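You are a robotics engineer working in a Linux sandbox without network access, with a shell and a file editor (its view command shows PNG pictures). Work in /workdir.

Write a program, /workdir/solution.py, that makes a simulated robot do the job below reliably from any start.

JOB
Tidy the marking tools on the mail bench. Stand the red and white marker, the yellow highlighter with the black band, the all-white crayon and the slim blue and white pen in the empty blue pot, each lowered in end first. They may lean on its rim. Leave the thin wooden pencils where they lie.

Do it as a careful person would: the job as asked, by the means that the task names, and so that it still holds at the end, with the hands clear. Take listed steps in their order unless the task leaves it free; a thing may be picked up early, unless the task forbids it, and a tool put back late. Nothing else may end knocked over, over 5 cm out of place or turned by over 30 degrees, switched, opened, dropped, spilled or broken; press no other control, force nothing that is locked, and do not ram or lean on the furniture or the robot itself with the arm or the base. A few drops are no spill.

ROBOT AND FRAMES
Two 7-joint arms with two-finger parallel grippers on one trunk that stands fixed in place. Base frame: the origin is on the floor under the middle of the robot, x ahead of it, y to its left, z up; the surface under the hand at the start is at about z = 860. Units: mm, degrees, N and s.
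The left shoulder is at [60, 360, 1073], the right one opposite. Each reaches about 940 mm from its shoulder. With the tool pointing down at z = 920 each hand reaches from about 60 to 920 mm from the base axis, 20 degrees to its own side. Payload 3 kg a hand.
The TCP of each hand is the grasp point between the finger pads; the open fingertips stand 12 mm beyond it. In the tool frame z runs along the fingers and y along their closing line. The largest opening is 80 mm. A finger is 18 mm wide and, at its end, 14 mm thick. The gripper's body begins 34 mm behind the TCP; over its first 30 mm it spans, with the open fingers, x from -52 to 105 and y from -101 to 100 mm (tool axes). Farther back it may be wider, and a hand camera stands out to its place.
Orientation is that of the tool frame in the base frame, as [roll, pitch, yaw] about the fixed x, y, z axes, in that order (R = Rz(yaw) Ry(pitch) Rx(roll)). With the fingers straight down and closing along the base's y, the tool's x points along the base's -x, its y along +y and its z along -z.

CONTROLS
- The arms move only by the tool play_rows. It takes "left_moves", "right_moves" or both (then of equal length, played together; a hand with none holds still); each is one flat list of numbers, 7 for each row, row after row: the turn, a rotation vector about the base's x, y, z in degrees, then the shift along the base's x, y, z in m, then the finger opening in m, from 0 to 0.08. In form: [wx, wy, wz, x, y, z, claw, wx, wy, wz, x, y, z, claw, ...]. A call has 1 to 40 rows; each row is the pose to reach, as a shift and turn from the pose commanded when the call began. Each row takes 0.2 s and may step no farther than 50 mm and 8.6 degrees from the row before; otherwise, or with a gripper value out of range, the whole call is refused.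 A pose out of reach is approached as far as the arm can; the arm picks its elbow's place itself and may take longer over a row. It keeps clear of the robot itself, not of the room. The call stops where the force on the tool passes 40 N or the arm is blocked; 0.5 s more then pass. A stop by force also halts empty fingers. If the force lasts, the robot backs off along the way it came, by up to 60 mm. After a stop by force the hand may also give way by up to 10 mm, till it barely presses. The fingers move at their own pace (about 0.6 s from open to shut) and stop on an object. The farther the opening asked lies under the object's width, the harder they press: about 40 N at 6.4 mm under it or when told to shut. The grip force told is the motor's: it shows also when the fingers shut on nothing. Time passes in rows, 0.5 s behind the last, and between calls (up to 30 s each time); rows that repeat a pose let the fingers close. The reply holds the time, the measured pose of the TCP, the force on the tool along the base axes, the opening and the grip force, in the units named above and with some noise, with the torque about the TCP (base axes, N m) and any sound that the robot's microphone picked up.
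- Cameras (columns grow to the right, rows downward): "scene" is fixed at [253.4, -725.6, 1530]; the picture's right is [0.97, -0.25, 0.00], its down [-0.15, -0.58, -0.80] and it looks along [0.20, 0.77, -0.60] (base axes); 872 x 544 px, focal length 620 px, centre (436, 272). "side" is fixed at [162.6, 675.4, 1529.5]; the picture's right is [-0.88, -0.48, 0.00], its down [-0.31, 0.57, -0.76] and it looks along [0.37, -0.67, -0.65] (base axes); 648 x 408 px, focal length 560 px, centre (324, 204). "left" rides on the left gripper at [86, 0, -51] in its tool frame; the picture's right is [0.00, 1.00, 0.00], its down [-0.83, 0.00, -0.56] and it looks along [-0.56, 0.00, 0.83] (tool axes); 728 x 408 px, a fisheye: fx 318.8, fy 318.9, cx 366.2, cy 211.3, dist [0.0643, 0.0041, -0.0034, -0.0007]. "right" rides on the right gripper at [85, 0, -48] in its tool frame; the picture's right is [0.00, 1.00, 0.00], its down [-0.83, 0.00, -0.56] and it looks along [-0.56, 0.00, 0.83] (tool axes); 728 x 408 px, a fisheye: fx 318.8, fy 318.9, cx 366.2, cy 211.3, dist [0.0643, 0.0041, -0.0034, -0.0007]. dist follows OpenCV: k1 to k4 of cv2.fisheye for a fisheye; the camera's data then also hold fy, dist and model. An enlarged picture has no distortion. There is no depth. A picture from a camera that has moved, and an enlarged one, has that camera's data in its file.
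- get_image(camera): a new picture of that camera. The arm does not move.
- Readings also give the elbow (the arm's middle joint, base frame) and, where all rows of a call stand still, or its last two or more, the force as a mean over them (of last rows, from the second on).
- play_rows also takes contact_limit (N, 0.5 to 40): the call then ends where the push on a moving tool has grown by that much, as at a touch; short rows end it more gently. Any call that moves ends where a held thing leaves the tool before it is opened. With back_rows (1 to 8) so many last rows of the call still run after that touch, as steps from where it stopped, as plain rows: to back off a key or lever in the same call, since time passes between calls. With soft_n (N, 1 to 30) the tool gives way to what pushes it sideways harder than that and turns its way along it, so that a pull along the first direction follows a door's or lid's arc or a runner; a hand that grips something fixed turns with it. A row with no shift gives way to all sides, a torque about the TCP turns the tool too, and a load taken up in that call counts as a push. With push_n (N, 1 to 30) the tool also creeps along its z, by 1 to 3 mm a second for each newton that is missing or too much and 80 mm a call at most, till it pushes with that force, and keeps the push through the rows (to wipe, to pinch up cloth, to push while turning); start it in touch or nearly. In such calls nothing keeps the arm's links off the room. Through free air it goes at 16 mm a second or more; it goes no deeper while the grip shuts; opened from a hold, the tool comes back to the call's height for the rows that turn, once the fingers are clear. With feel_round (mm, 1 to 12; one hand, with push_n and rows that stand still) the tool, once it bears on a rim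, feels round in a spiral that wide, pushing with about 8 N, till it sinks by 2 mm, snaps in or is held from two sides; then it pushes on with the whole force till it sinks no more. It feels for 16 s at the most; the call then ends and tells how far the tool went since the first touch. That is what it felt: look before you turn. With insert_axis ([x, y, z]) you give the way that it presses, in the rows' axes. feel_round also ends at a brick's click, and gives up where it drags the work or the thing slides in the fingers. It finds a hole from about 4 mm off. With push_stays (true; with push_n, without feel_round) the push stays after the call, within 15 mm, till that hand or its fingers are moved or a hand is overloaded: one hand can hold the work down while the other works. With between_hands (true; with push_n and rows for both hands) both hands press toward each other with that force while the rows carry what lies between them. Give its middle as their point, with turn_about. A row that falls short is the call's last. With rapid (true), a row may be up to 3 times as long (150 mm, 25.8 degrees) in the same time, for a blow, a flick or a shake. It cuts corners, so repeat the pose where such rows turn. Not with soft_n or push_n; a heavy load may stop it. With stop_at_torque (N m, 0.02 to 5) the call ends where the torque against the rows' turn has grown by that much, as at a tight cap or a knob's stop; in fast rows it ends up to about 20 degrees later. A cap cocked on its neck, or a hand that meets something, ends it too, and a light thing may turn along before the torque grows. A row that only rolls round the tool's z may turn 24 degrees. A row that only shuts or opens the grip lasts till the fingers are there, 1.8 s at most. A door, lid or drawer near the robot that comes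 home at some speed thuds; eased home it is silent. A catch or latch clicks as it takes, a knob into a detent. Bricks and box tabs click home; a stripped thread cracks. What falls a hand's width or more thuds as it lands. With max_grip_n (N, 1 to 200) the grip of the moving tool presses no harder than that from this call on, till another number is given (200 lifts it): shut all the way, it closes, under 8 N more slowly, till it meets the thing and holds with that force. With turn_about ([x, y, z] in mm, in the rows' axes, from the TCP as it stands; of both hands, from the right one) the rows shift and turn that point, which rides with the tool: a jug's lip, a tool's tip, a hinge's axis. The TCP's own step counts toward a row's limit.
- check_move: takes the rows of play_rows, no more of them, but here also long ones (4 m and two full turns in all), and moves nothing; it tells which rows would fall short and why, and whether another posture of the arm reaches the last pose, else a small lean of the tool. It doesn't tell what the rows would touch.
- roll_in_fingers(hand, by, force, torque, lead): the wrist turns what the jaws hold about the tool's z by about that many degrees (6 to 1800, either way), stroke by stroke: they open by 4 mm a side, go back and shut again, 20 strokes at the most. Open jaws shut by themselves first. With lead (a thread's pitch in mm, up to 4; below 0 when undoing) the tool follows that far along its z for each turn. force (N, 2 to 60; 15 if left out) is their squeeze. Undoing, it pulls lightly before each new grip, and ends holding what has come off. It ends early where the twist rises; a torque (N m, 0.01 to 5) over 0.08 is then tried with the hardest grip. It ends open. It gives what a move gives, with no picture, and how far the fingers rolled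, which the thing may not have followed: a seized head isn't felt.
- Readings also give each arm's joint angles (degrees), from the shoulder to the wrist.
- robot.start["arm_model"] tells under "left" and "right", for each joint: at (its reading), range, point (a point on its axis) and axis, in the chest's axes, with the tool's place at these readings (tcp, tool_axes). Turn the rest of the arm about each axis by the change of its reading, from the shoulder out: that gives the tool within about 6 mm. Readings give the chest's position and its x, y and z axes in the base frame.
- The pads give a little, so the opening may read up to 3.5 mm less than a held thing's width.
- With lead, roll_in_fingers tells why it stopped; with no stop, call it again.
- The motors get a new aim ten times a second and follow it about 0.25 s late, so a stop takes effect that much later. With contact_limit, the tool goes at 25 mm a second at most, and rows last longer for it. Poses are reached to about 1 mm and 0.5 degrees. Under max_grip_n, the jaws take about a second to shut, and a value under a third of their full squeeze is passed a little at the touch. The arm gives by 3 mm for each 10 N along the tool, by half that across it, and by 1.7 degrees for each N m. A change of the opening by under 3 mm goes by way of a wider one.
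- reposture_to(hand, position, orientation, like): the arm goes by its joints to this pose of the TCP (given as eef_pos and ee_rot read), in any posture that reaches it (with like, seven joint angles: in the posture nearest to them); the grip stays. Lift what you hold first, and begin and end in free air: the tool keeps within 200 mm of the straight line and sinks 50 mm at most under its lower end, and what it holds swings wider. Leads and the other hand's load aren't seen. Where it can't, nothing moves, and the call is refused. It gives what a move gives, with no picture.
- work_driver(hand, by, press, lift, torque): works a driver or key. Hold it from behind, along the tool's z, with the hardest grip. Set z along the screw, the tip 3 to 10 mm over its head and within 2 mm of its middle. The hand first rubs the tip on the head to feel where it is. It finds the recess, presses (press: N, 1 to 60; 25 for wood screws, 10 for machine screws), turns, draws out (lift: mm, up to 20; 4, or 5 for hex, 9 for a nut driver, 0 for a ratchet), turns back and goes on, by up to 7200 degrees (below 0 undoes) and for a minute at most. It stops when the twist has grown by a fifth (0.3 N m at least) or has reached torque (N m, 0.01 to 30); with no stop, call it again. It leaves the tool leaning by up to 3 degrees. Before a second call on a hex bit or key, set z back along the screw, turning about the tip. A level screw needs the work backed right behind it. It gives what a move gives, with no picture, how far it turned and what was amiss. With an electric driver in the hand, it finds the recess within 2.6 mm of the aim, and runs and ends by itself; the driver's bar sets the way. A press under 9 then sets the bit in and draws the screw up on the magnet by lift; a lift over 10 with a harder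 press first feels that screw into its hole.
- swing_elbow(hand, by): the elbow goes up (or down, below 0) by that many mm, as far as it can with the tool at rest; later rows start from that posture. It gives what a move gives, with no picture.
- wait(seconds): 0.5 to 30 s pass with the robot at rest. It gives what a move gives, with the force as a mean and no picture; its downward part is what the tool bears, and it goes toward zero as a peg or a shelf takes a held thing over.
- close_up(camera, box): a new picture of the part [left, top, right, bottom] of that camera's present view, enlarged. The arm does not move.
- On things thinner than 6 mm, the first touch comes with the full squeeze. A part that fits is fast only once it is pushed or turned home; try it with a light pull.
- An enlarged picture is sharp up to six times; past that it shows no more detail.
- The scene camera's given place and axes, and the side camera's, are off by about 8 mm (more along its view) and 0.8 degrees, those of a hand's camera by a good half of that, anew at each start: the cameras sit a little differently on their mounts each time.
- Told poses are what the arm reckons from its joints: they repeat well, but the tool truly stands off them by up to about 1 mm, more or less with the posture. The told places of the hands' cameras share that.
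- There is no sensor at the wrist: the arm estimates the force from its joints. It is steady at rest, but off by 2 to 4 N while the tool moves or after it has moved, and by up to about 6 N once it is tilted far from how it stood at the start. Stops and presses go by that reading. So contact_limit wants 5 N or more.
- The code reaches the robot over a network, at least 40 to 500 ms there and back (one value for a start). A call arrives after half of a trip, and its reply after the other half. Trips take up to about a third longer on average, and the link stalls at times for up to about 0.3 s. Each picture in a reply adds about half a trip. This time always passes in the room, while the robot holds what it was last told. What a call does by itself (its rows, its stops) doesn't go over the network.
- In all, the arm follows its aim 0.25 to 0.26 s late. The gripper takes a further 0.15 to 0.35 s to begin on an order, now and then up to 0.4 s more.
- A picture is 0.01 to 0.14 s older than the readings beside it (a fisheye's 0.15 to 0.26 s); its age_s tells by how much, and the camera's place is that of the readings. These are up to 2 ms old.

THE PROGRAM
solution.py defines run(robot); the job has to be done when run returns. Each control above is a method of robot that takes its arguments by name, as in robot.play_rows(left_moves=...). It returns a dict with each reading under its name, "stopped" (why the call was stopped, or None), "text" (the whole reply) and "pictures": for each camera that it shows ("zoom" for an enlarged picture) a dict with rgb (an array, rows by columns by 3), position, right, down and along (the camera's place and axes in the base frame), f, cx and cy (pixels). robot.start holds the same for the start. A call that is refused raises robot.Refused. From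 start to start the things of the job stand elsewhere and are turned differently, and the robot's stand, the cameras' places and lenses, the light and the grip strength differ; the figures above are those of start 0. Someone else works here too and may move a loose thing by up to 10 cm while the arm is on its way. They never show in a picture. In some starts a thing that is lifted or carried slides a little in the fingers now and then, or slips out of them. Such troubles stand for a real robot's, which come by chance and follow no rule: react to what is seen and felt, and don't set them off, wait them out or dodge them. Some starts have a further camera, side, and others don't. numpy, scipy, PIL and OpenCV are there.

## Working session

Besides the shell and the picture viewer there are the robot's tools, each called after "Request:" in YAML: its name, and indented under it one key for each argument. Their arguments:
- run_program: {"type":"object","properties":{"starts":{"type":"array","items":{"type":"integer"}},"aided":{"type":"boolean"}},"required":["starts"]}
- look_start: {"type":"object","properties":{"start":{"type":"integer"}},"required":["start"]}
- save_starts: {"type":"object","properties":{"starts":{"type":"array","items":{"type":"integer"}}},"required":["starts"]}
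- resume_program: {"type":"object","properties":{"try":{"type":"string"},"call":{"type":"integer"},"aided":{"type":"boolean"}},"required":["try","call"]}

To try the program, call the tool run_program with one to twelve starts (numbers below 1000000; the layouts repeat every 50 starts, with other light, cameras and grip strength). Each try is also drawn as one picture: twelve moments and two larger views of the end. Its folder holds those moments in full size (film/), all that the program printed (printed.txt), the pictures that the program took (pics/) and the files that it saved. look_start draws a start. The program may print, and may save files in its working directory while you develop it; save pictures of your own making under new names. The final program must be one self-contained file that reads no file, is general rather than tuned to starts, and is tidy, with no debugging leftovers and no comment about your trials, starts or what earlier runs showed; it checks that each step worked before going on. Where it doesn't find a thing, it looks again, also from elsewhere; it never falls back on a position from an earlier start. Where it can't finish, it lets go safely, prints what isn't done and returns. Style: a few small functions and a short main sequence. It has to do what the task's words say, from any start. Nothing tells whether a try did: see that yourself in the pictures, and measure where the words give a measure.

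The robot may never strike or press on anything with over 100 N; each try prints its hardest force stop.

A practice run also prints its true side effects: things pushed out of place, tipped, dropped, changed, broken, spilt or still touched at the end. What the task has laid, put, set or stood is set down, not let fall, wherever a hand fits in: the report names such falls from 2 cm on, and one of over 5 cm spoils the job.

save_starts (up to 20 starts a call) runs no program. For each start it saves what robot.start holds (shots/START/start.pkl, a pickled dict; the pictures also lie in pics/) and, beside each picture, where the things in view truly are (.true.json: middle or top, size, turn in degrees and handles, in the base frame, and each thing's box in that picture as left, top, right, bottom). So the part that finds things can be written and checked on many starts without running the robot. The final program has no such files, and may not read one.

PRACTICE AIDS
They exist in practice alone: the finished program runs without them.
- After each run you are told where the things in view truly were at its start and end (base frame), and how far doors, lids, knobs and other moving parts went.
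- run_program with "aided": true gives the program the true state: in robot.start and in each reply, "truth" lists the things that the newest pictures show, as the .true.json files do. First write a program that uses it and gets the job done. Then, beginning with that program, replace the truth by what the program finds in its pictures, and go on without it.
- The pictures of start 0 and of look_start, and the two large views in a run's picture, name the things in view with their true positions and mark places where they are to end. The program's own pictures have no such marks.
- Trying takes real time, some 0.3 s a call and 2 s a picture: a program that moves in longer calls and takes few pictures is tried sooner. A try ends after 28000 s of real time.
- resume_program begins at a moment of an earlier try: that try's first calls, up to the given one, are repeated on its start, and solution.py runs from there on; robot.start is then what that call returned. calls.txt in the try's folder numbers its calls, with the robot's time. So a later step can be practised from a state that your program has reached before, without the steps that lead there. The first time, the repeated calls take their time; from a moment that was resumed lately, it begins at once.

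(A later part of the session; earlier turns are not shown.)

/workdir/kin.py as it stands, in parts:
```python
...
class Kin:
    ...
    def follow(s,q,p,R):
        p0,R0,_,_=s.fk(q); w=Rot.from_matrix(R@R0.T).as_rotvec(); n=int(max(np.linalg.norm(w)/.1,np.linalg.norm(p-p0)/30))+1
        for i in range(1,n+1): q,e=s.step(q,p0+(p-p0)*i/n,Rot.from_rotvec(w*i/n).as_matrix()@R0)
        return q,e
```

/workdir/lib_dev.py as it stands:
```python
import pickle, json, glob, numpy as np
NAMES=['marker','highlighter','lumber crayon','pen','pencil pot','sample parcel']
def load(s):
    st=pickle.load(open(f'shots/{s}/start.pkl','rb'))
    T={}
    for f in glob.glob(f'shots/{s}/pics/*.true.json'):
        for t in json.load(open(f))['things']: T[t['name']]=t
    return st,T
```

```bash
cd /workdir; cat > p1_head.py <<'E'
"""Stand the marker, the highlighter, the crayon and the pen in the blue pot.

A tool is gripped near one end with the hand tilted, swung upright and lowered till it meets the
pot's floor. All seeing is done with the two hand cameras: the idle hand watches the working one.

Lengths are in mm, angles in degrees. A pose is [x, y, z, roll, pitch, yaw]; a tool's place is the
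pair of its ends, cap first.
"""
from collections import namedtuple
from itertools import combinations, product

import cv2
import numpy as np
from scipy import ndimage
from scipy.optimize import least_squares
from scipy.spatial import cKDTree
from scipy.spatial.transform import Rotation as Rot

RED, YELLOW, BLUE, WHITE, BLACK = range(5)
Tool = namedtuple("Tool", "name length radius bands")  # bands: (share of the length at its end, colour)
MARKER = Tool("marker", 135, 8.0, ((0.33, RED), (0.55, WHITE), (0.75, RED), (1, WHITE)))
HIGHLIGHTER = Tool("highlighter", 135, 7.5, ((0.55, YELLOW), (0.75, BLACK), (1, YELLOW)))
CRAYON = Tool("crayon", 115, 7.0, ((1, WHITE),))
PEN = Tool("pen", 135, 4.5, ((0.33, BLUE), (0.55, WHITE), (0.75, BLUE), (1, WHITE)))
TOOLS = MARKER, HIGHLIGHTER, CRAYON, PEN

BENCH = 860.0
FREE_DEPTH = 460.0  # behind this distance from the bench's front edge stand the tall machines
POT_RADIUS, POT_BORE = 36.0, 33.0
POT_FLOOR, POT_RIM = BENCH + 4, BENCH + 90
TRAVEL = BENCH + 215  # a hand this high passes over the filled pot
UP = np.array([0.0, 0.0, 1.0])


def unit(vectors):
    return vectors / np.linalg.norm(vectors, axis=-1, keepdims=True)


def heading(degrees):
    angle = np.radians(degrees)
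    return np.stack([np.cos(angle), np.sin(angle), np.zeros_like(angle)], -1)


def turn_of(poses):
    return Rot.from_euler("xyz", np.asarray(poses)[..., 3:], degrees=True)


def unwrapped(angles, yaw):
    """The same roll, pitch and yaw, counted so that the roll is near 180 and the yaw near `yaw`."""
    middle = np.array([180.0, 0.0, yaw])
    return (angles - middle + 180) % 360 - 180 + middle


def shifted(pose, by):
    return pose + np.r_[by, 0, 0, 0]


def steps_between(start, end, mm=40.0, degrees=7.5):
    """Poses from one pose (or batch of poses) to another, each within one row of the one before."""
    span = np.atleast_2d(end - start)
    turn = np.abs(span[:, 3]) + np.linalg.norm(span[:, 4:], axis=1)
    count = max(np.linalg.norm(span[:, :3], axis=1).max() / mm, turn.max() / degrees)
    return np.linspace(start, end, int(count) + 2)[1:]

E
cat > p2_arm.py <<'E'

# ---------------------------------------------------------------- arms

class Arm:
    """One arm: its latest readings, its moves and a model of its joints."""

    def __init__(self, robot, name):
        self.robot, self.name, self.side = robot, name, 1 if name == "left" else -1
        self.model = {key: np.array(value) for key, value in robot.start["arm_model"][name].items()}
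        self.mount_error = np.zeros(6)
        self.opening = min(robot.start[name + "_width"], 80.0)
        self.read(robot.start, 180.0)

    def read(self, reply, yaw):
        self.pose = np.r_[reply[self.name + "_eef_pos"], unwrapped(reply[self.name + "_ee_rot"], yaw)]
        self.joints = np.array(reply[self.name + "_joint angles"])
        self.width = reply[self.name + "_width"]

    def rows(self, path):
        turns = (turn_of(path) * turn_of(self.pose).inv()).as_rotvec(degrees=True)
        rows = np.c_[turns, (path - self.pose)[:, :3] / 1000, np.full(len(path), self.opening / 1000)]
        return {self.name + "_moves": rows.ravel().tolist()}

    def path(self, goals, *step):
        corners = np.array([self.pose, *goals])
        return np.concatenate([*(steps_between(a, b, *step) for a, b in zip(corners, corners[1:])), corners[-1:]])

    def move(self, *goals, opening=None, mm=40.0, **limits):
        """Go through the poses; true if the last one was reached without a stop."""
        self.opening = self.opening if opening is None else opening
        path = self.path(goals, mm)
        for part in np.split(path, range(40, len(path), 40)):
            reply = self.robot.play_rows(**self.rows(part), **limits)
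            self.read(reply, (part[0, 5] + part[-1, 5]) / 2)
            if reply["stopped"] or np.abs(self.pose - part[-1]).max() > 5:
                return False
        return True

    def can_follow(self, goals):
        return "short" not in self.robot.check_move(**self.rows(self.path(goals, 200.0, 30.0)))["text"]

    def reckon(self, joints):
        """For a batch of joint angles: the TCP, the tool's turn, and each joint's point and axis."""
        model = self.model
        turn, shift, points, axes = Rot.identity(len(joints)), self.robot.start["chest position"], [], []
        for point, axis, angle in zip(model["point"], model["axis"], (joints - model["at"]).T):
            points.append(turn.apply(point) + shift)
            axes.append(turn.apply(axis))
            turn = turn * Rot.from_rotvec(np.outer(angle, axis), degrees=True)
            shift = points[-1] - turn.apply(point)
        tool = turn * Rot.from_matrix(model["tool_axes"].T)
        return turn.apply(model["tcp"]) + shift, tool, np.stack(points, 1), np.stack(axes, 1)

    def rehearse(self, routes, back):
        """For each route the least room that a joint keeps to its limit; below 0 if it can't be followed
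        or swings the wrist beyond x = `back`."""
        joints = np.tile(self.joints, (len(routes), 1))
        low, high = self.model["range"].T
        corners = [np.tile(self.pose, (len(routes), 1)), *np.swapaxes(routes, 0, 1)]
        spare = np.full(len(routes), 90.0)
        for goal in np.concatenate([steps_between(a, b, 50.0, 12.0) for a, b in zip(corners, corners[1:])]):
            before, aim = joints, turn_of(goal)
            for _ in range(3):
                tcp, turn, points, axes = self.reckon(joints)
                error = np.c_[goal[:, :3] - tcp, (aim * turn.inv()).as_rotvec() * 300]
                effect = np.concatenate([np.cross(axes, tcp[:, None] - points), axes * 300], 2)
                step = effect @ np.linalg.solve(effect.swapaxes(1, 2) @ effect + 20 * np.eye(6), error[..., None])
                joints = joints + np.degrees(step[..., 0])
            spare = np.minimum(spare, np.minimum(joints - low, high - joints).min(1))
            lost = (np.linalg.norm(error, axis=1) > 2) | (np.abs(joints - before).max(1) > 35)
            spare[lost | (tcp[:, 0] + aim.apply(WRIST[:3])[:, 0] + WRIST[3] > back)] = -90
        return spare

E
cat > p4_plan.py <<'E'

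# ---------------------------------------------------------------- planning

WRIST = 0, 0, -250, 58


def hand_balls(opening):
    """Balls (x, y, z, radius) that fill out the hand, in the tool frame."""
    fingers = [(x, side * (opening / 2 + y), z, 7) for side in (-1, 1) for x in (-4, 4)
               for y, z in ((7, 7), (7, -3), (13, -14), (19, -24), (19, -32))]
    body = [(0, y, -60, 26) for y in range(-78, 79, 26)] + [(0, y, -47, 13) for y in (-90, 90)]
    fittings = [(-40, -9, -55, 16), (-40, 9, -55, 16), (93, 0, -69, 23)]
    wrist = [(0, -55, -125, 48), (0, 55, -125, 48), (0, 0, -180, 58), WRIST]
    return np.array(fingers + body + fittings + wrist, float)


def gap_to_things(bench, points, but):
    """Distance from each point to the nearest thing on the bench, the tool `but` aside."""
    off_wall = np.linalg.norm(points[..., :2] - bench.pot[:2], axis=-1) - POT_RADIUS
    gaps = [np.hypot(off_wall, np.maximum(points[..., 2] - POT_RIM, 0)), bench.back - points[..., 0],
            bench.clutter.query(points, distance_upper_bound=90)[0] - 4]
    for tool, (start, end) in {**bench.lying, **bench.standing}.items():
        if tool != but:
            along = np.clip((points - start) @ unit(end - start), 4, tool.length - 4)[..., None]
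            gaps.append(np.linalg.norm(points - start - along * unit(end - start), axis=-1) - tool.radius)
    return np.min(gaps, axis=0)


def hand_gap(bench, poses, opening, but):
    """How far the hand keeps from all things at each of the poses."""
    balls = hand_balls(opening)
    centres = poses[:, None, :3] + balls[:, :3] @ turn_of(poses).as_matrix().swapaxes(1, 2)
    return (gap_to_things(bench, centres, but) - balls[:, 3]).min(1)


def grasp_pose(tool, ends, tilt, inset, yaw):
    """The pose that grips a lying tool `inset` from one end, the fingers slanting along it about as `yaw` says."""
    near, far = sorted(ends, key=lambda end: end @ heading(yaw))
    along = unit(far - near)
    tip_depth = 12 * np.cos(np.radians(tilt)) + 9 * np.sin(np.radians(tilt))
    place = near + along * (inset - 2) + UP * (tip_depth - tool.radius)
    return np.r_[place, unwrapped([180, -tilt, np.degrees(np.arctan2(along[1], along[0]))], yaw)]


def in_hand(pose, ends):
    return turn_of(pose).inv().apply(ends - pose[:3])


def in_room(pose, grip):
    return turn_of(pose).apply(grip) + pose[:3]


def free_lanes(bench, tool):
    """Straight ways down into the pot: their feet, their upward directions and their gaps."""
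    reach = POT_BORE - tool.radius - 3.5
    spots = [share * reach * heading(angle) for share in (0.4, 0.7, 1) for angle in np.arange(0.0, 360, 30)]
    feet, mouths = np.array([pair for pair in product(spots, spots)
                             if np.linalg.norm(pair[0] - pair[1]) < 16]).swapaxes(0, 1)
    rising = unit(mouths - feet + UP * (POT_RIM - POT_FLOOR))
    feet = feet + np.r_[bench.pot[:2], POT_FLOOR]
    lines = feet[:, None] + np.arange(10, 150, 10)[:, None] * rising[:, None]
    gaps = gap_to_things(bench, lines, tool).min(1) - tool.radius
    best = gaps >= min(gaps.max() - 3, 4)
    return feet[best], rising[best], gaps[best]


def placements(bench, tool, grip, yaws):
    """For each yaw of the hand the best way into the pot: (merit, pose above it, pose at its floor)."""
    top, tip = sorted(grip, key=np.linalg.norm)
    pitch = np.degrees(np.arctan2(*(tip - top)[[0, 2]]))
    feet, rising, gaps = free_lanes(bench, tool)
    aside = (feet + rising * tool.length - bench.pot) @ bench.seat(tool)
    for yaw in yaws:
        upright = turn_of([0, 0, 0, 180, pitch, yaw])
        turns = Rot.from_rotvec(np.cross(upright.apply(unit(top - tip)), rising)) * upright
        poses = np.c_[feet - turns.apply(tip), unwrapped(turns.as_euler("xyz", degrees=True), yaw)]
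        room = np.min([hand_gap(bench, poses + np.pad(rising * rise, ((0, 0), (0, 3))), 2 * tool.radius + 4, tool)
                       for rise in (0, 20)], axis=0)
        merit = np.minimum(gaps, 6) + np.minimum(room, 6) + 0.1 * aside
        best = merit.argmax()
        if room[best] > -8:
            yield merit[best], shifted(poses[best], rising[best] * 150), poses[best]


def best_route(bench, options):
    """Of the options (merit, arm, poses, ...) the best that its arm can follow, or None."""
    ranked = []
    for arm in bench.arms:
        own = [option for option in options if option[1] is arm]
        spares = arm.rehearse(np.array([option[2] for option in own]), bench.back) if own else []
        ranked += [(option[0] + 0.5 * min(spare, 14), option) for option, spare in zip(own, spares) if spare > 2]
    ranked.sort(key=lambda pair: -pair[0])
    return next((option[1:] for _, option in ranked[:40] if option[1].can_follow(option[2])), None)


def plan_pick(bench, tool):
    """Choose an arm and a grip that get the tool from the bench into the pot: (arm, poses, tilt, inset)."""
    ends, options, ways_in = bench.lying[tool], [], {}
    lie = np.degrees(np.arctan2(*(ends[1] - ends[0])[[1, 0]])) % 180
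    deepest = tool.length - 102
    for tilt, inset, yaw in product((45, 37, 29, 20, 10), {min(deepest, 20), 12}, lie + np.array([-180, 0, 180, 360])):
        grasp = grasp_pose(tool, ends, tilt, inset, yaw)
        above = np.r_[grasp[:2], TRAVEL, grasp[3:]]
        room = hand_gap(bench, np.linspace(grasp, above, 8), 2 * tool.radius + 16, tool).min()
        if room < 1 or abs(yaw - 180) > 230:
            continue
        if (tilt, inset) not in ways_in:
            ways_in[tilt, inset] = list(placements(bench, tool, in_hand(grasp, ends), range(0, 361, 20)))
        for arm, (merit, over, down) in product(bench.arms, ways_in[tilt, inset]):
            merit += 0.5 * min(room, 12) + 0.25 * tilt + 0.2 * inset - 0.01 * abs(over[5] - yaw)
            merit += 0.01 * min(arm.side * grasp[1], 0)
            options.append((merit, arm, [above, grasp, above, over, down], tilt, inset))
    return best_route(bench, options)

E
cat > t.py <<'E'
import time,sys
exec(open('p1_head.py').read()+open('p2_arm.py').read()+open('p4_plan.py').read())
from lib_dev import *
np.set_printoptions(precision=0,suppress=True,linewidth=200)
Arm.can_follow=lambda s,g:True
class R: pass
class B:
    def seat(s,t): return heading({MARKER:205.,HIGHLIGHTER:285.,CRAYON:65.,PEN:135.}[t])
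def tends(t,L): return np.array(t['centre'])+np.outer([1,-1],heading(t['yaw']))*L/2
for s in range(int(sys.argv[1]),20,2):
    st,T=load(s); r=R(); r.start=st; b=B(); b.arms=[Arm(r,'left'),Arm(r,'right')]
    from kin import Kin
    for a in b.arms:
        a.pose=np.array([400,470*a.side,1170,180,35,180-90*a.side],float); k=Kin(st,a.name); a.joints,_=k.follow(k.at,a.pose[:3],turn_of(a.pose).as_matrix())
    pc=T['sample parcel']['centre']; b.back=pc[0]-550+256+FREE_DEPTH; b.pot=np.r_[T['pencil pot']['centre'][:2],BENCH]
    b.clutter=cKDTree([[pc[0]+x,pc[1]+y,z] for x in range(-55,56,5) for y in range(-75,76,5) for z in range(870,931,10)])
    b.lying={t:tends(T[n],t.length) for t,n in zip(TOOLS,NAMES)}; b.standing={}
    for t in TOOLS:
        t0=time.time(); p=plan_pick(b,t)
        if p is None: print(s,t.name,'NONE'); continue
        a,route,tilt,inset=p; e=in_room(route[-1],in_hand(route[1],b.lying.pop(t))); room=hand_gap(b,np.array(route[-1:]),2*t.radius+4,t)[0]; b.standing[t]=e; e=e[np.argsort(e[:,2])]
        print(s,t.name,a.name,tilt,inset,'yaw %.0f'%route[1][5],route[-1],'foot/top',(e-b.pot)[:,:2].ravel(),'room %.1f t %.1f'%(room,time.time()-t0))
E
(python3 t.py 0 > o0.txt & python3 t.py 1 > o1.txt; wait); sort -n -s o0.txt o1.txt
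```

```text
0 marker right 45 20 yaw 285 [303. -31. 980. 192.  41. 308.] foot/top [ -4.  -7. -26. -13.] room 13.1 t 1.2
0 highlighter right 45 20 yaw 291 [335. -41. 980. 191.  46. 308.] foot/top [ 19. -11.   7. -23.] room 9.3 t 1.5
0 crayon left 45 13 yaw 223 [326.  11. 967. 187.  47.  85.] foot/top [-8. 14.  3. 16.] room 6.1 t 3.0
0 pen left 45 20 yaw 132 [354.   3. 981. 180.  45.  20.] foot/top [22. 12. 22. 13.] room 6.3 t 2.8
1 marker right 29 20 yaw 212 [ 371. -163.  980.  197.   57.  315.] foot/top [ -4.  -7. -26. -13.] room 13.8 t 2.1
1 highlighter NONE
1 crayon right 45 12 yaw 273 [ 402. -136.  969.  185.   38.  323.] foot/top [19. 11.  4. 14.] room 5.9 t 1.7
1 pen left 45 20 yaw 155 [ 365. -118.  978.  180.   54.  160.] foot/top [  0.  18. -19.  24.] room 7.9 t 2.8
2 marker right 45 20 yaw 268 [504.  12. 979. 193.  48. 270.] foot/top [ -4.  -7. -26. -13.] room 12.6 t 3.3
2 highlighter right 45 12 yaw 61 [548.   8. 987. 174.  52. 256.] foot/top [ 15.  -0.  21. -17.] room 12.0 t 0.4
2 crayon left 45 13 yaw 75 [532.  55. 967. 187.  47.  85.] foot/top [-8. 14.  3. 16.] room 6.1 t 1.6
2 pen left 45 12 yaw 186 [504.  58. 987. 190.  51. 127.] foot/top [-25.   0. -20.  19.] room 4.3 t 2.5
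3 marker right 45 20 yaw 259 [ 603. -138.  979.  191.   51.  248.] foot/top [ -4.  -7. -26. -13.] room 12.4 t 3.7
3 highlighter right 37 20 yaw 360 [ 649. -142.  979.  173.   60.  254.] foot/top [ 15.   0.  21. -17.] room 10.3 t 2.5
3 crayon left 37 13 yaw 169 [633. -96. 967. 189.  55.  87.] foot/top [-8. 14.  3. 16.] room 6.9 t 2.5
3 pen left 45 20 yaw 110 [602. -97. 979. 192.  48. 148.] foot/top [-25.   0. -20.  19.] room 6.1 t 1.6
4 marker left 45 20 yaw 76 [332. 176. 980. 175.  36.  36.] foot/top [ -4.  -7. -26. -13.] room 15.0 t 3.5
4 highlighter right 45 20 yaw 173 [369. 161. 979. 174.  52. 256.] foot/top [ 15.   0.  21. -17.] room 10.2 t 3.3
4 crayon left 45 12 yaw 4 [356. 206. 968. 186.  49.  64.] foot/top [-8. 14.  3. 16.] room 5.7 t 3.2
4 pen left 45 12 yaw 231 [328. 191. 989. 179.  37. 259.] foot/top [-25.   0. -20.  19.] room 1.2 t 1.2
5 marker right 45 20 yaw 274 [322. 117. 979. 193.  48. 270.] foot/top [ -4.  -7. -26. -13.] room 12.6 t 3.3
5 highlighter right 45 20 yaw 238 [366. 114. 979. 174.  52. 256.] foot/top [ 15.   0.  21. -17.] room 10.2 t 2.1
5 crayon left 45 12 yaw 98 [353. 159. 968. 186.  49.  64.] foot/top [-8. 14.  3. 16.] room 5.7 t 1.9
5 pen left 45 12 yaw 140 [337. 154. 987. 168.  47.  -9.] foot/top [-25.  -0. -20.  19.] room 2.8 t 2.8
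6 marker right 45 20 yaw 349 [464. -55. 980. 187.  37. 344.] foot/top [ -4.  -7. -26. -13.] room 13.8 t 3.8
6 highlighter right 45 20 yaw 74 [500. -63. 979. 174.  52. 256.] foot/top [ 15.   0.  21. -17.] room 10.2 t 1.9
6 crayon left 37 13 yaw 161 [484. -17. 967. 189.  55.  87.] foot/top [-8. 14.  3. 16.] room 6.9 t 2.6
6 pen left 45 12 yaw 213 [456. -14. 987. 190.  51. 127.] foot/top [-25.  -0. -20.  19.] room 4.3 t 2.7
7 marker left 45 20 yaw 73 [300. 102. 980. 175.  36.  36.] foot/top [ -4.  -7. -26. -13.] room 15.0 t 3.3
7 highlighter right 45 20 yaw 67 [337.  87. 979. 174.  52. 256.] foot/top [ 15.   0.  21. -17.] room 10.2 t 1.5
7 crayon left 37 12 yaw 136 [333. 135. 969. 180.  53.  60.] foot/top [11. 19. 11. 19.] room 5.4 t 2.1
7 pen left 45 12 yaw 138 [301. 130. 989. 174.  43.  36.] foot/top [-15.   9. -25.  15.] room 5.6 t 3.1
8 marker left 45 20 yaw 31 [ 515. -116.  980.  175.   36.   36.] foot/top [ -4.  -7. -26. -13.] room 15.0 t 4.2
8 highlighter right 45 20 yaw 297 [ 545. -137.  980.  191.   46.  308.] foot/top [ 19. -11.   7. -23.] room 8.5 t 1.9
8 crayon left 45 13 yaw 64 [545. -89. 968. 180.  45.  60.] foot/top [ 8. 14.  8. 14.] room 6.8 t 1.7
8 pen left 45 20 yaw 174 [504. -86. 980. 176.  49. 117.] foot/top [-15.   9. -25.  15.] room 9.4 t 2.4
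9 marker right 29 20 yaw 212 [345. -99. 980. 193.  54. 331.] foot/top [ -4.  -7. -26. -13.] room 14.1 t 4.3
9 highlighter left 45 20 yaw 26 [ 378. -102.  981.  184.   38.   23.] foot/top [ 19. -11.   7. -23.] room 10.9 t 2.4
9 crayon left 45 13 yaw 61 [375. -63. 968. 180.  45.  60.] foot/top [ 8. 14.  8. 14.] room 6.8 t 2.0
9 pen right 45 20 yaw 271 [342. -53. 979. 192.  46. 169.] foot/top [-15.   9. -11.  29.] room 11.3 t 1.0
10 marker right 45 20 yaw 65 [444.  99. 979. 166.  47. 110.] foot/top [ -4.  -7. -26. -13.] room 12.7 t 2.4
10 highlighter right 37 20 yaw 227 [490.  83. 979. 173.  60. 254.] foot/top [ 15.   0.  21. -17.] room 10.3 t 2.9
10 crayon left 45 13 yaw 22 [474. 129. 967. 187.  47.  85.] foot/top [-8. 14.  3. 16.] room 6.1 t 2.2
10 pen left 45 12 yaw 222 [446. 132. 987. 190.  51. 127.] foot/top [-25.   0. -20.  19.] room 4.3 t 2.8
11 marker right 45 20 yaw 333 [350. 125. 980. 190.  39. 327.] foot/top [ -4.  -7. -26. -13.] room 13.3 t 3.7
11 highlighter left 45 20 yaw -43 [384. 119. 981. 187.  39.   5.] foot/top [ 19. -11.   7. -23.] room 14.6 t 2.5
11 crayon left 45 13 yaw 222 [371. 165. 967. 187.  47.  85.] foot/top [-8. 14.  3. 16.] room 6.1 t 3.1
11 pen left 45 20 yaw 98 [399. 157. 981. 180.  45.  20.] foot/top [22. 12. 22. 12.] room 6.3 t 1.5
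12 marker left 45 20 yaw 92 [309. 109. 980. 175.  36.  36.] foot/top [ -4.  -7. -26. -13.] room 15.0 t 3.0
12 highlighter right 45 20 yaw 322 [341.  89. 980. 190.  44. 327.] foot/top [ 19. -11.   7. -23.] room 13.2 t 2.4
12 crayon left 37 13 yaw 137 [339. 137. 968. 180.  53.  60.] foot/top [ 8. 14.  8. 14.] room 7.5 t 2.3
12 pen left 45 12 yaw 138 [310. 137. 989. 174.  43.  36.] foot/top [-15.   9. -25.  15.] room 4.7 t 2.7
13 marker left 45 20 yaw 249 [472.  22. 979. 191.  51. 248.] foot/top [ -4.  -7. -26. -13.] room 12.4 t 3.5
13 highlighter right 37 20 yaw 245 [518.  18. 979. 173.  60. 254.] foot/top [ 15.   0.  21. -17.] room 10.3 t 2.0
13 crayon left 45 13 yaw 106 [502.  64. 967. 187.  47.  85.] foot/top [-8. 14.  3. 16.] room 6.1 t 1.8
13 pen left 45 12 yaw 250 [474.  67. 987. 190.  51. 127.] foot/top [-25.   0. -20.  19.] room 4.3 t 0.9
14 marker right 20 20 yaw 275 [485. -68. 979. 208.  75. 267.] foot/top [ -4.  -7. -26. -13.] room 14.1 t 1.2
14 highlighter right 45 20 yaw 114 [531. -73. 979. 174.  52. 256.] foot/top [ 15.   0.  21. -17.] room 10.2 t 2.1
14 crayon left 45 13 yaw 93 [515. -27. 967. 187.  47.  85.] foot/top [-8. 14.  3. 16.] room 6.1 t 1.9
14 pen left 45 12 yaw 265 [487. -24. 987. 190.  51. 127.] foot/top [-25.  -0. -20.  19.] room 4.3 t 1.3
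15 marker right 37 20 yaw 256 [ 266. -107.  980.  187.   45.  346.] foot/top [ -4.  -7. -26. -13.] room 14.1 t 2.1
15 highlighter right 45 20 yaw 95 [ 302. -101.  981.  181.   37.  101.] foot/top [ 15.  -0.  21. -17.] room 6.2 t 2.1
15 crayon left 45 13 yaw 77 [286. -69. 967. 187.  47.  85.] foot/top [-8. 14.  3. 16.] room 6.1 t 1.8
15 pen left 45 20 yaw 157 [255. -70. 979. 192.  48. 148.] foot/top [-25.   0. -20.  19.] room 6.1 t 3.0
16 marker right 45 20 yaw 284 [360. 255. 979. 194.  45. 290.] foot/top [ -4.  -7. -26. -13.] room 12.8 t 3.6
16 highlighter right 45 20 yaw 209 [401. 252. 979. 174.  52. 256.] foot/top [ 15.   0.  21. -17.] room 10.2 t 3.4
16 crayon left 45 13 yaw -2 [385. 298. 967. 187.  47.  85.] foot/top [-8. 14.  3. 16.] room 6.1 t 2.6
16 pen left 45 12 yaw 262 [360. 282. 989. 179.  37. 259.] foot/top [-25.   0. -20.  19.] room 1.2 t 1.0
17 marker left 45 20 yaw 29 [408.  27. 980. 175.  36.  36.] foot/top [ -4.  -7. -26. -13.] room 15.0 t 4.0
17 highlighter right 45 12 yaw 113 [440.  21. 988. 172.  40. 155.] foot/top [ 15.   0.  21. -17.] room 7.7 t 2.2
17 crayon left 37 13 yaw 179 [429.  58. 967. 189.  55.  87.] foot/top [-8. 14.  3. 16.] room 6.9 t 2.6
17 pen left 45 12 yaw 126 [416.  52. 987. 168.  47.  -9.] foot/top [-25.  -0. -20.  19.] room 2.8 t 2.0
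18 marker left 45 20 yaw -10 [436. 126. 980. 183.  36.   2.] foot/top [ -4.  -7. -26. -13.] room 15.0 t 4.3
18 highlighter right 45 12 yaw 94 [467. 125. 988. 172.  40. 155.] foot/top [ 15.  -0.  21. -17.] room 7.7 t 0.8
18 crayon left 45 13 yaw 100 [456. 162. 967. 187.  47.  85.] foot/top [-8. 14.  3. 16.] room 6.1 t 1.7
18 pen left 45 12 yaw 108 [428. 165. 987. 190.  51. 127.] foot/top [-25.  -0. -20.  19.] room 4.3 t 1.7
19 marker left 45 20 yaw 24 [295. 229. 980. 179.  35.  19.] foot/top [ -4.  -7. -26. -13.] room 17.0 t 4.8
19 highlighter right 45 20 yaw 253 [331. 217. 979. 174.  52. 256.] foot/top [ 15.   0.  21. -17.] room 10.2 t 2.3
19 crayon left 45 13 yaw 154 [318. 261. 967. 191.  46.  68.] foot/top [-11.  19.   4.  15.] room 5.5 t 1.0
19 pen left 37 20 yaw 183 [346. 257. 979. 193.  58.  51.] foot/top [ 9. 15. 29. 11.] room 5.4 t 0.7
```

```bash
cd /workdir; python3 - <<'E'
s=open('p2_arm.py').read()
s=s.replace("joints = joints + np.degrees(step[..., 0])","joints = np.clip(joints + np.degrees(step[..., 0]), low, high)")
s=s.replace("(np.linalg.norm(error, axis=1) > 2)","(np.linalg.norm(error, axis=1) > 12)")
s=s.replace('''        self.read(robot.start, 180.0)
''','''        self.read(robot.start, 180.0)
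        self.first_pose, self.first_view = self.pose, View(self, robot.start["pictures"][name])
''')
s=s.replace('''    def can_follow(''','''    def look(self, at=None):
        """A picture from this hand's camera, enlarged around the points `at` if they are given."""
        if at is not None:
            pixels = self.first_view.pixels(in_room(self.first_pose, in_hand(self.pose, at)))
            size = np.array(self.first_view.picture["rgb"].shape[1::-1])
            low, high = np.clip([pixels.min(0), pixels.max(0)], 0, size).astype(int)
            if min(high - low) > 30:
                reply = self.robot.close_up(camera=self.name, box=np.r_[low, high].tolist())
                return View(self, reply["pictures"]["zoom"])
        return View(self, self.robot.get_image(camera=self.name)["pictures"][self.name])

    def can_follow(''')
open('p2_arm.py','w').write(s)
s=open('p4_plan.py').read()
s=s.replace("if spare > 2]","if spare >= 0]")
s=s.replace("merit += 0.01 * min(arm.side * grasp[1], 0)","merit += 0.01 * min(arm.side * grasp[1], 0) + 3 * arm.side * heading(over[5])[1]")
open('p4_plan.py','w').write(s)
E
cat > stub.py <<'E'

import json,time
LOG=[]; TRUTH={}
TN={MARKER:'marker',HIGHLIGHTER:'highlighter',CRAYON:'lumber crayon',PEN:'pen'}
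class View:
    def __init__(self, arm, picture):
        self.arm, self.picture = arm, picture
    def pixels(self, points):
        p=self.picture
        local=(points-p['position'])@np.c_[p['right'],p['down'],p['along']]
        off=np.linalg.norm(local[...,:2],axis=-1,keepdims=True)+1e-9
        angle=np.arctan2(off,local[...,2:])
        return local[...,:2]/off*angle*np.polyval([*p['dist'][::-1],1],angle**2)*p['f']+[p['cx'],p['cy']]
class Spy:
    def __init__(s,r): s.r=r; s.start=r.start; s.Refused=r.Refused; s.last={}; s.n=0
    def __getattr__(s,n):
        def f(**k):
            r=getattr(s.r,n)(**k); s.n+=1
            TRUTH.update({t['name']:t for t in r.get('truth',[])})
            if n=='play_rows': s.last=r
            if n=='check_move' and 'short' in r['text']: print('      check:',r['text'][:200])
            return r
        return f
def snap(arm,tag,at=None):
    v=arm.look(at)
    LOG.append(dict(tag=tag,arm=arm.name,poses={a.name:a.pose.tolist() for a in ARMS},widths={a.name:a.width for a in ARMS},truth=dict(TRUTH)))
    json.dump(LOG,open('log.json','w'))
def tends(tool): t=TRUTH[TN[tool]]; return np.array(t['centre'])+np.outer([1,-1],heading(t['yaw']))*tool.length/2
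def tpot(): return np.r_[TRUTH['pencil pot']['centre'][:2],BENCH]
class Bench:
    def seat(s,t): return heading({MARKER:205.,HIGHLIGHTER:285.,CRAYON:65.,PEN:135.}[t])
def park(b,a): return np.array([400,a.side*max(480,a.side*b.pot[1]+340),1170,180,33,180-90*a.side],float)
def around(c,r,h): return c+np.array(list(product((-r,r),(-r,r),h)))
def run(robot):
    global ARMS
    robot=Spy(robot); b=Bench(); ARMS=b.arms=[Arm(robot,'left'),Arm(robot,'right')]
    for a in b.arms:
        for x,y,z,pitch,turn in[(470,170,1200,-22,0),(520,340,1200,-15,15),(420,430,1170,-5,70)]:
            a.move([x,y*a.side,z,180,pitch,180-turn*a.side]); snap(a,'survey')
    pc=TRUTH['sample parcel']['centre']; b.back=pc[0]-550+256+FREE_DEPTH; b.pot=tpot()
    b.clutter=cKDTree([[pc[0]+x,pc[1]+y,z] for x in range(-55,56,5) for y in range(-75,76,5) for z in range(870,931,10)])
    b.lying={t:tends(t) for t in TOOLS}; b.standing={}
    for a in b.arms: a.move(park(b,a))
    for tool in TOOLS:
      for attempt in range(3):
        name=tool.name
        b.lying[tool]=tends(tool); b.pot=tpot()
        p=plan_pick(b,tool)
        if p is None: print(name,'NO PLAN'); break
        a,(up,g,_,hi,down),tilt,inset=p; o=b.arms[a.side>0]
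        print(name,a.name,tilt,inset,g.round(),down.round())
        def mv(tag,*gs,**kw):
            ok=a.move(*gs,**kw); t=TRUTH[TN[tool]]; r=robot.last
            print('  ',tag,robot.n,r['time'],ok,(r['stopped'] or '')[25:90],a.width,'rel',in_hand(a.pose,np.array(t['centre'])).round(),t['centre'],t['yaw'],t['tilt'],t['foot_top_z'],'pot',tpot()[:2],'' if ok else (a.joints,a.pose.round()),[l for l in r['text'].split('\n') if 'sound' in l or 'heard' in l])
            return ok
        def moved(): return np.abs(tends(tool)-b.lying[tool]).max()>6 or np.abs(tpot()-b.pot).max()>6
        mv('up',up,opening=2*tool.radius+16); snap(a,'high '+name); snap(o,'obspot '+name,around(b.pot,140,(0,140)))
        if moved(): print('MOVED high'); a.move(park(b,a),opening=80); continue
        mv('low',shifted(g,UP*45)); snap(a,'low '+name)
        if moved(): print('MOVED low'); a.move(up,park(b,a),opening=80); continue
        mv('down',g,contact_limit=8)
        mv('shut',opening=0); grip=in_hand(a.pose,tends(tool))
        mv('lift',up)
        ok=mv('hi',hi)
        if a.width<4 or not ok: print('LOST'); robot.wait(seconds=1); a.move(park(b,a),opening=80); snap(a,'lost '+name); snap(o,'lost '+name); continue
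        snap(a,'held '+name); snap(o,'obs '+name,around(b.pot,70,(0,300)))
        if np.abs(tpot()-b.pot).max()>3:
            print('POT MOVED'); robot.wait(seconds=2); d=tpot()-b.pot; hi=shifted(hi,d); down=shifted(down,d); b.pot=tpot(); b.standing={k:v+d for k,v in b.standing.items()}; mv('hi',hi)
        ax=unit((hi-down)[:3])
        mv('mid',shifted(down,ax*95),mm=15); snap(o,'obsmid '+name,around(b.pot,60,(0,240)))
        mv('in',shifted(down,-ax*4),contact_limit=7)
        b.standing[tool]=in_room(a.pose,grip); del b.lying[tool]
        mv('open',opening=2*tool.radius+5)
        mv('back',shifted(down,ax*60),mm=12)
        for dx in(-70,70):
            v=np.r_[0,0,0,180,-15,180-90*a.side]; v[:3]=b.pot+[dx,40*a.side,300]-turn_of(v).apply([86,0,-50])
            mv('top',v,opening=80); snap(a,'top '+name,around(b.pot,70,(0,140)))
        mv('park',park(b,a))
        break
E
cat p1_head.py p2_arm.py p4_plan.py stub.py > solution.py
```

```text
(no output)
```

Request:
run_program:
  starts: [1,4,5,6,7,8,9,10]
  aided: true

```text
start 1: the program ran to its end; ended at 133 s after 120 calls; force stops 0; side effects: none; picture: runs/004_start1/film.png
truly, at the start (base frame, mm): marker middle [502.0, -38.0, 868.0], turned -148.0 degrees; pencil pot middle [391.0, -145.0, 905.0], turned -179.0 degrees; highlighter middle [371.0, -283.0, 867.0], turned 69.0 degrees; lumber crayon middle [279.0, -128.0, 867.0], turned -87.0 degrees; pen middle [369.0, 168.0, 864.0], turned -25.0 degrees; sample parcel middle [550.0, -330.0, 895.0], turned -88.0 degrees; hole punch lever middle [827.0, 230.0, 1051.0], turned to -0.0 degrees (shut 0.0, open 36.0); heavy stapler lever middle [808.0, 23.0, 1043.0], turned to -0.0 degrees (shut 0.0, open 24.0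); postal scale tare key middle [629.0, -385.0, 888.0], slid to -0.0 (shut 0.0, open 3.0); sign in a laminating pouch middle [570.0, 185.0, 860.0], turned 178.0 degrees; postage meter clear key middle [769.0, -487.0, 978.0], slid to -0.0 (shut 0.0, open 3.0); postage meter zero key middle [769.0, -514.0, 978.0], slid to -0.0 (shut 0.0, open 3.0); postal scale middle [723.0, -330.0, 882.0], turned -90.0 degrees; postage meter enter key middle [769.0, -541.0, 978.0], slid to -0.0 (shut 0.0, open 3.0); sealed letter middle [557.0, -623.0, 870.0], turned -88.0 degrees; sealed letter middle [557.0, -619.0, 866.0], turned -90.0 degrees
truly, at the end (base frame, mm): marker middle [373.0, -150.0, 931.0], turned -9.0 degrees; pencil pot middle [391.0, -145.0, 905.0], turned -179.0 degrees; highlighter middle [371.0, -283.0, 867.0], turned 69.0 degrees; lumber crayon middle [411.0, -134.0, 921.0], turned 13.0 degrees; pen middle [385.0, -123.0, 931.0], turned 107.0 degrees; sample parcel middle [550.0, -330.0, 895.0], turned -88.0 degrees; bid middle [375.0, 670.0, 862.0], turned -176.0 degrees; sealed letter middle [557.0, -623.0, 870.0], turned -88.0 degrees; sealed letter middle [557.0, -619.0, 866.0], turned -90.0 degrees; sealed letter middle [557.0, -615.0, 862.0], turned -92.0 degrees; postal scale tare key middle [629.0, -385.0, 888.0], slid to -0.0 (shut 0.0, open 3.0); sign in a laminating pouch middle [570.0, 325.0, 861.0], turned -179.0 degrees; contract middle [375.0, -760.0, 862.0], turned 177.0 degrees; postage meter clear key middle [769.0, -487.0, 978.0], slid to -0.0 (shut 0.0, open 3.0); postage meter seven key middle [796.0, -487.0, 978.0], slid to -0.0 (shut 0.0, open 3.0)
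truly, parts that move: hole punch lever turns from 0 (shut) to 36 (open) degrees: -0 at the start, -0 to -0 on the way, -0 at the end; heavy stapler lever turns from 0 (shut) to 24 (open) degrees: -0 at the start, -0 to -0 on the way, -0 at the end; postal scale tare key slides from 0 (shut) to 3 (open) mm: -0 at the start, -0 to -0 on the way, -0 at the end; postage meter clear key slides from 0 (shut) to 3 (open) mm: -0 at the start, -0 to -0 on the way, -0 at the end; postage meter zero key slides from 0 (shut) to 3 (open) mm: -0 at the start, -0 to -0 on the way, -0 at the end; postage meter enter key slides from 0 (shut) to 3 (open) mm: -0 at the start, -0 to -0 on the way, -0 at the end; laminator power switch turns from -12 (shut) to 12 (open) degrees: -12 at the start, -12 to -12 on the way, -12 at the end; laminator front upper roller turns from 0 (shut) to 360 (open) degrees: 0 at the start, 0 to 0 on the way, 0 at the end
80.0] pot [ 391. -145.] (array([  37.1,   -8.9,  -21.1,  148.1,   49.2,   60.5, -138.5]), array([ 408., -145.,  970.,  186.,   45.,  304.])) []
   open 92 85.4 True  19.2 rel [29. -1. 39.] [408.0, -136.0, 922.0] 30.0 90 [864.0, 979.0] pot [ 391. -145.]  []
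   back 93 87.2 True  19.2 rel [72. -6. 82.] [411.0, -134.0, 921.0] 17.0 90 [864.0, 979.0] pot [ 391. -145.]  []
   top 94 90.2 True  80.0 rel [-24. -89. 167.] [411.0, -134.0, 921.0] 17.0 90 [864.0, 979.0] pot [ 391. -145.]  []
   top 96 91.9 True  80.0 rel [-25.  50. 167.] [411.0, -134.0, 921.0] 17.0 90 [864.0, 979.0] pot [ 391. -145.]  []
   park 98 95.0 True  80.0 rel [-158.  -10.  400.] [411.0, -134.0, 921.0] 17.0 90 [864.0, 979.0] pot [ 391. -145.]  []
pen left 45 20 [414. 147. 874. 180. -45. 155.] [ 374. -109.  978.  174.   54.   96.]
   up 100 102.1 True  24.8 rel [-115.   -1.  184.] [369.0, 168.0, 864.0] -25.0 0 [860.0, 869.0] pot [ 391. -145.]  []
   low 103 104.0 True  24.8 rel [-5.  0. 74.] [369.0, 168.0, 864.0] -25.0 0 [860.0, 869.0] pot [ 391. -145.]  []
   down 105 106.7 True  24.8 rel [28. -0. 44.] [369.0, 168.0, 864.0] -25.0 0 [860.0, 869.0] pot [ 391. -145.]  []
   shut 106 107.9 True  6.4 rel [29.  0. 43.] [369.0, 168.0, 865.0] -25.0 0 [860.0, 869.0] pot [ 391. -145.]  []
   lift 107 109.7 True  6.4 rel [28.  0. 43.] [367.0, 169.0, 1064.0] -25.0 0 [1059.0, 1068.0] pot [ 391. -145.]  []
   hi 108 113.9 True  6.4 rel [29. -0. 43.] [368.0, -104.0, 1076.0] 122.0 99 [1009.0, 1144.0] pot [ 391. -145.]  []
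   mid 111 115.8 True  6.4 rel [28.  0. 44.] [372.0, -113.0, 1023.0] 119.0 99 [955.0, 1090.0] pot [ 391. -145.]  []
   in 113 120.6 False nd): the force on the tool changed by as much as was asked; the c 6.4 rel [29.  0. 43.] [381.0, -125.0, 931.0] 120.0 99 [864.0, 999.0] pot [ 391. -145.] (array([  87.5,    4.1,  -30.5,  134.9,  122. ,   21. , -138.3]), array([ 375., -108.,  980.,  174.,   54.,   96.])) []
   open 114 121.6 True  14.4 rel [30.  2. 42.] [383.0, -123.0, 931.0] 109.0 100 [864.0, 999.0] pot [ 391. -145.]  []
   back 115 123.4 True  14.4 rel [71.  6. 83.] [385.0, -123.0, 931.0] 107.0 102 [864.0, 998.0] pot [ 391. -145.]  []
   top 116 126.3 True  79.5 rel [ 10.  63. 166.] [385.0, -123.0, 931.0] 107.0 102 [864.0, 998.0] pot [ 391. -145.]  []
   top 118 128.0 True  79.5 rel [  8. -76. 167.] [385.0, -123.0, 931.0] 107.0 102 [864.0, 998.0] pot [ 391. -145.]  []
   park 120 132.5 True  79.5 rel [-371.  -16.  532.] [385.0, -123.0, 931.0] 107.0 102 [864.0, 998.0] pot [ 391. -145.]  []

start 4: the program ran to its end; ended at 170 s after 102 calls; force stops 0; side effects: none; picture: runs/004_start4/film.png
truly, at the start (base frame, mm): marker middle [471.0, 55.0, 868.0], turned 76.0 degrees; pencil pot middle [350.0, 183.0, 905.0], turned -100.0 degrees; highlighter middle [285.0, -422.0, 867.0], turned 173.0 degrees; lumber crayon middle [329.0, -65.0, 867.0], turned -176.0 degrees; pen middle [338.0, 363.0, 864.0], turned -129.0 degrees; sample parcel middle [550.0, -280.0, 895.0], turned -88.0 degrees; hole punch lever middle [828.0, 280.0, 1051.0], turned to -0.0 degrees (shut 0.0, open 36.0); postal scale tare key middle [629.0, -335.0, 888.0], slid to -0.0 (shut 0.0, open 3.0); heavy stapler lever middle [808.0, 73.0, 1043.0], turned to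 -0.0 degrees (shut 0.0, open 24.0); sign in a laminating pouch middle [570.0, 235.0, 860.0], turned 178.0 degrees; postal scale middle [722.0, -280.0, 882.0], turned -90.0 degrees; sign in a laminating pouch middle [570.0, 375.0, 861.0], turned -179.0 degrees; postage meter clear key middle [769.0, -437.0, 978.0], slid to -0.0 (shut 0.0, open 3.0); postage meter zero key middle [769.0, -464.0, 978.0], slid to -0.0 (shut 0.0, open 3.0); postage meter seven key middle [796.0, -437.0, 978.0], slid to -0.0 (shut 0.0, open 3.0); laminator power switch middle [774.0, 530.0, 952.0], turned to -12.0 degrees (shut -12.0, open 12.0)
truly, at the end (base frame, mm): marker middle [337.0, 168.0, 932.0], turned 39.0 degrees; pencil pot middle [350.0, 183.0, 905.0], turned -100.0 degrees; highlighter middle [353.0, 165.0, 931.0], turned 61.0 degrees; lumber crayon middle [351.0, 204.0, 922.0], turned 30.0 degrees; pen middle [367.0, 174.0, 926.0], turned 96.0 degrees; sealed letter middle [557.0, -573.0, 870.0], turned -88.0 degrees; sealed letter middle [557.0, -569.0, 866.0], turned -90.0 degrees; sealed letter middle [557.0, -565.0, 862.0], turned -92.0 degrees; bid middle [375.0, 720.0, 862.0], turned -176.0 degrees; sample parcel middle [550.0, -280.0, 895.0], turned -88.0 degrees; sign in a laminating pouch middle [570.0, 375.0, 861.0], turned -179.0 degrees; contract middle [375.0, -710.0, 862.0], turned 177.0 degrees; postal scale tare key middle [629.0, -335.0, 888.0], slid to -0.0 (shut 0.0, open 3.0); postage meter power switch middle [758.0, -555.0, 979.0], turned to 12.0 degrees (shut -12.0, open 12.0); postage meter enter key middle [769.0, -491.0, 978.0], slid to -0.0 (shut 0.0, open 3.0); postage meter zero key middle [769.0, -464.0, 978.0], slid to -0.0 (shut 0.0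, open 3.0)
truly, parts that move: hole punch lever turns from 0 (shut) to 36 (open) degrees: -0 at the start, -0 to -0 on the way, -0 at the end; postal scale tare key slides from 0 (shut) to 3 (open) mm: -0 at the start, -0 to -0 on the way, -0 at the end; heavy stapler lever turns from 0 (shut) to 24 (open) degrees: -0 at the start, -0 to -0 on the way, -0 at the end; postage meter clear key slides from 0 (shut) to 3 (open) mm: -0 at the start, -0 to -0 on the way, -0 at the end; postage meter zero key slides from 0 (shut) to 3 (open) mm: -0 at the start, -0 to -0 on the way, -0 at the end; postage meter seven key slides from 0 (shut) to 3 (open) mm: -0 at the start, -0 to -0 on the way, -0 at the end; laminator power switch turns from -12 (shut) to 12 (open) degrees: -12 at the start, -12 to -12 on the way, -12 at the end; postage meter enter key slides from 0 (shut) to 3 (open) mm: -0 at the start, -0 to -0 on the way, -0 at the end
ed; the c 12.6 rel [29. -0. 39.] [347.0, 199.0, 922.0] 11.0 94 [864.0, 980.0] pot [350. 183.] (array([  16.9,  -14.3,  -10.7,  154.1,   42.3,   72.2, -136.6]), array([355., 206., 970., 186.,  49.,  64.])) []
   open 74 120.1 True  18.4 rel [29. -2. 40.] [345.0, 200.0, 922.0] 21.0 94 [864.0, 980.0] pot [350. 183.]  []
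   back 75 122.0 True  18.4 rel [75.  1. 76.] [351.0, 204.0, 922.0] 29.0 100 [863.0, 980.0] pot [350. 183.]  []
   top 76 124.8 True  79.9 rel [  7.  69. 175.] [351.0, 204.0, 922.0] 29.0 100 [863.0, 980.0] pot [350. 183.]  []
   top 78 126.6 True  79.9 rel [  7. -69. 175.] [351.0, 204.0, 922.0] 29.0 100 [863.0, 980.0] pot [350. 183.]  []
   park 80 129.8 True  79.9 rel [-133.  -47.  382.] [351.0, 204.0, 922.0] 29.0 100 [863.0, 980.0] pot [350. 183.]  []
pen left 45 12 [374. 408. 874. 180. -45. 231.] [384. 198. 987. 192.  45.  49.]
   up 82 136.5 True  24.5 rel [-109.   -1.  189.] [338.0, 363.0, 864.0] -129.0 0 [860.0, 869.0] pot [350. 183.]  []
   low 85 138.6 True  24.5 rel [ 2. -0. 80.] [338.0, 363.0, 864.0] -129.0 0 [860.0, 869.0] pot [350. 183.]  []
   down 87 141.4 True  24.5 rel [33. -0. 49.] [338.0, 363.0, 864.0] -129.0 0 [860.0, 869.0] pot [350. 183.]  []
   shut 88 142.7 True  6.8 rel [33. -0. 49.] [338.0, 363.0, 864.0] -129.0 0 [860.0, 869.0] pot [350. 183.]  []
   lift 89 144.5 True  6.8 rel [34. -0. 48.] [338.0, 361.0, 1064.0] -129.0 1 [1059.0, 1069.0] pot [350. 183.]  []
   hi 90 151.1 True  6.8 rel [34.  0. 48.] [385.0, 183.0, 1078.0] 134.0 91 [1011.0, 1145.0] pot [350. 183.]  []
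   mid 93 153.2 True  6.8 rel [33. -0. 48.] [380.0, 187.0, 1025.0] 134.0 91 [957.0, 1092.0] pot [350. 183.]  []
   in 95 158.1 False nd): the force on the tool changed by as much as was asked; the c 6.8 rel [34. -1. 49.] [369.0, 198.0, 931.0] 132.0 90 [864.0, 999.0] pot [350. 183.] (array([  10.7,   -4.8,    0.3,  138.8,   29.6,   84.2, -139.2]), array([384., 198., 989., 192.,  45.,  48.])) []
   open 96 159.6 True  13.6 rel [33.  1. 49.] [370.0, 196.0, 931.0] 130.0 90 [864.0, 998.0] pot [350. 183.]  []
   back 97 161.4 True  13.6 rel [ 66.  18. 104.] [367.0, 174.0, 926.0] 96.0 74 [864.0, 989.0] pot [350. 183.]  []
   top 98 164.6 True  79.9 rel [-21.  86. 163.] [367.0, 174.0, 926.0] 96.0 74 [864.0, 989.0] pot [350. 183.]  []
   top 100 166.5 True  79.9 rel [-21. -52. 163.] [367.0, 174.0, 926.0] 96.0 74 [864.0, 989.0] pot [350. 183.]  []
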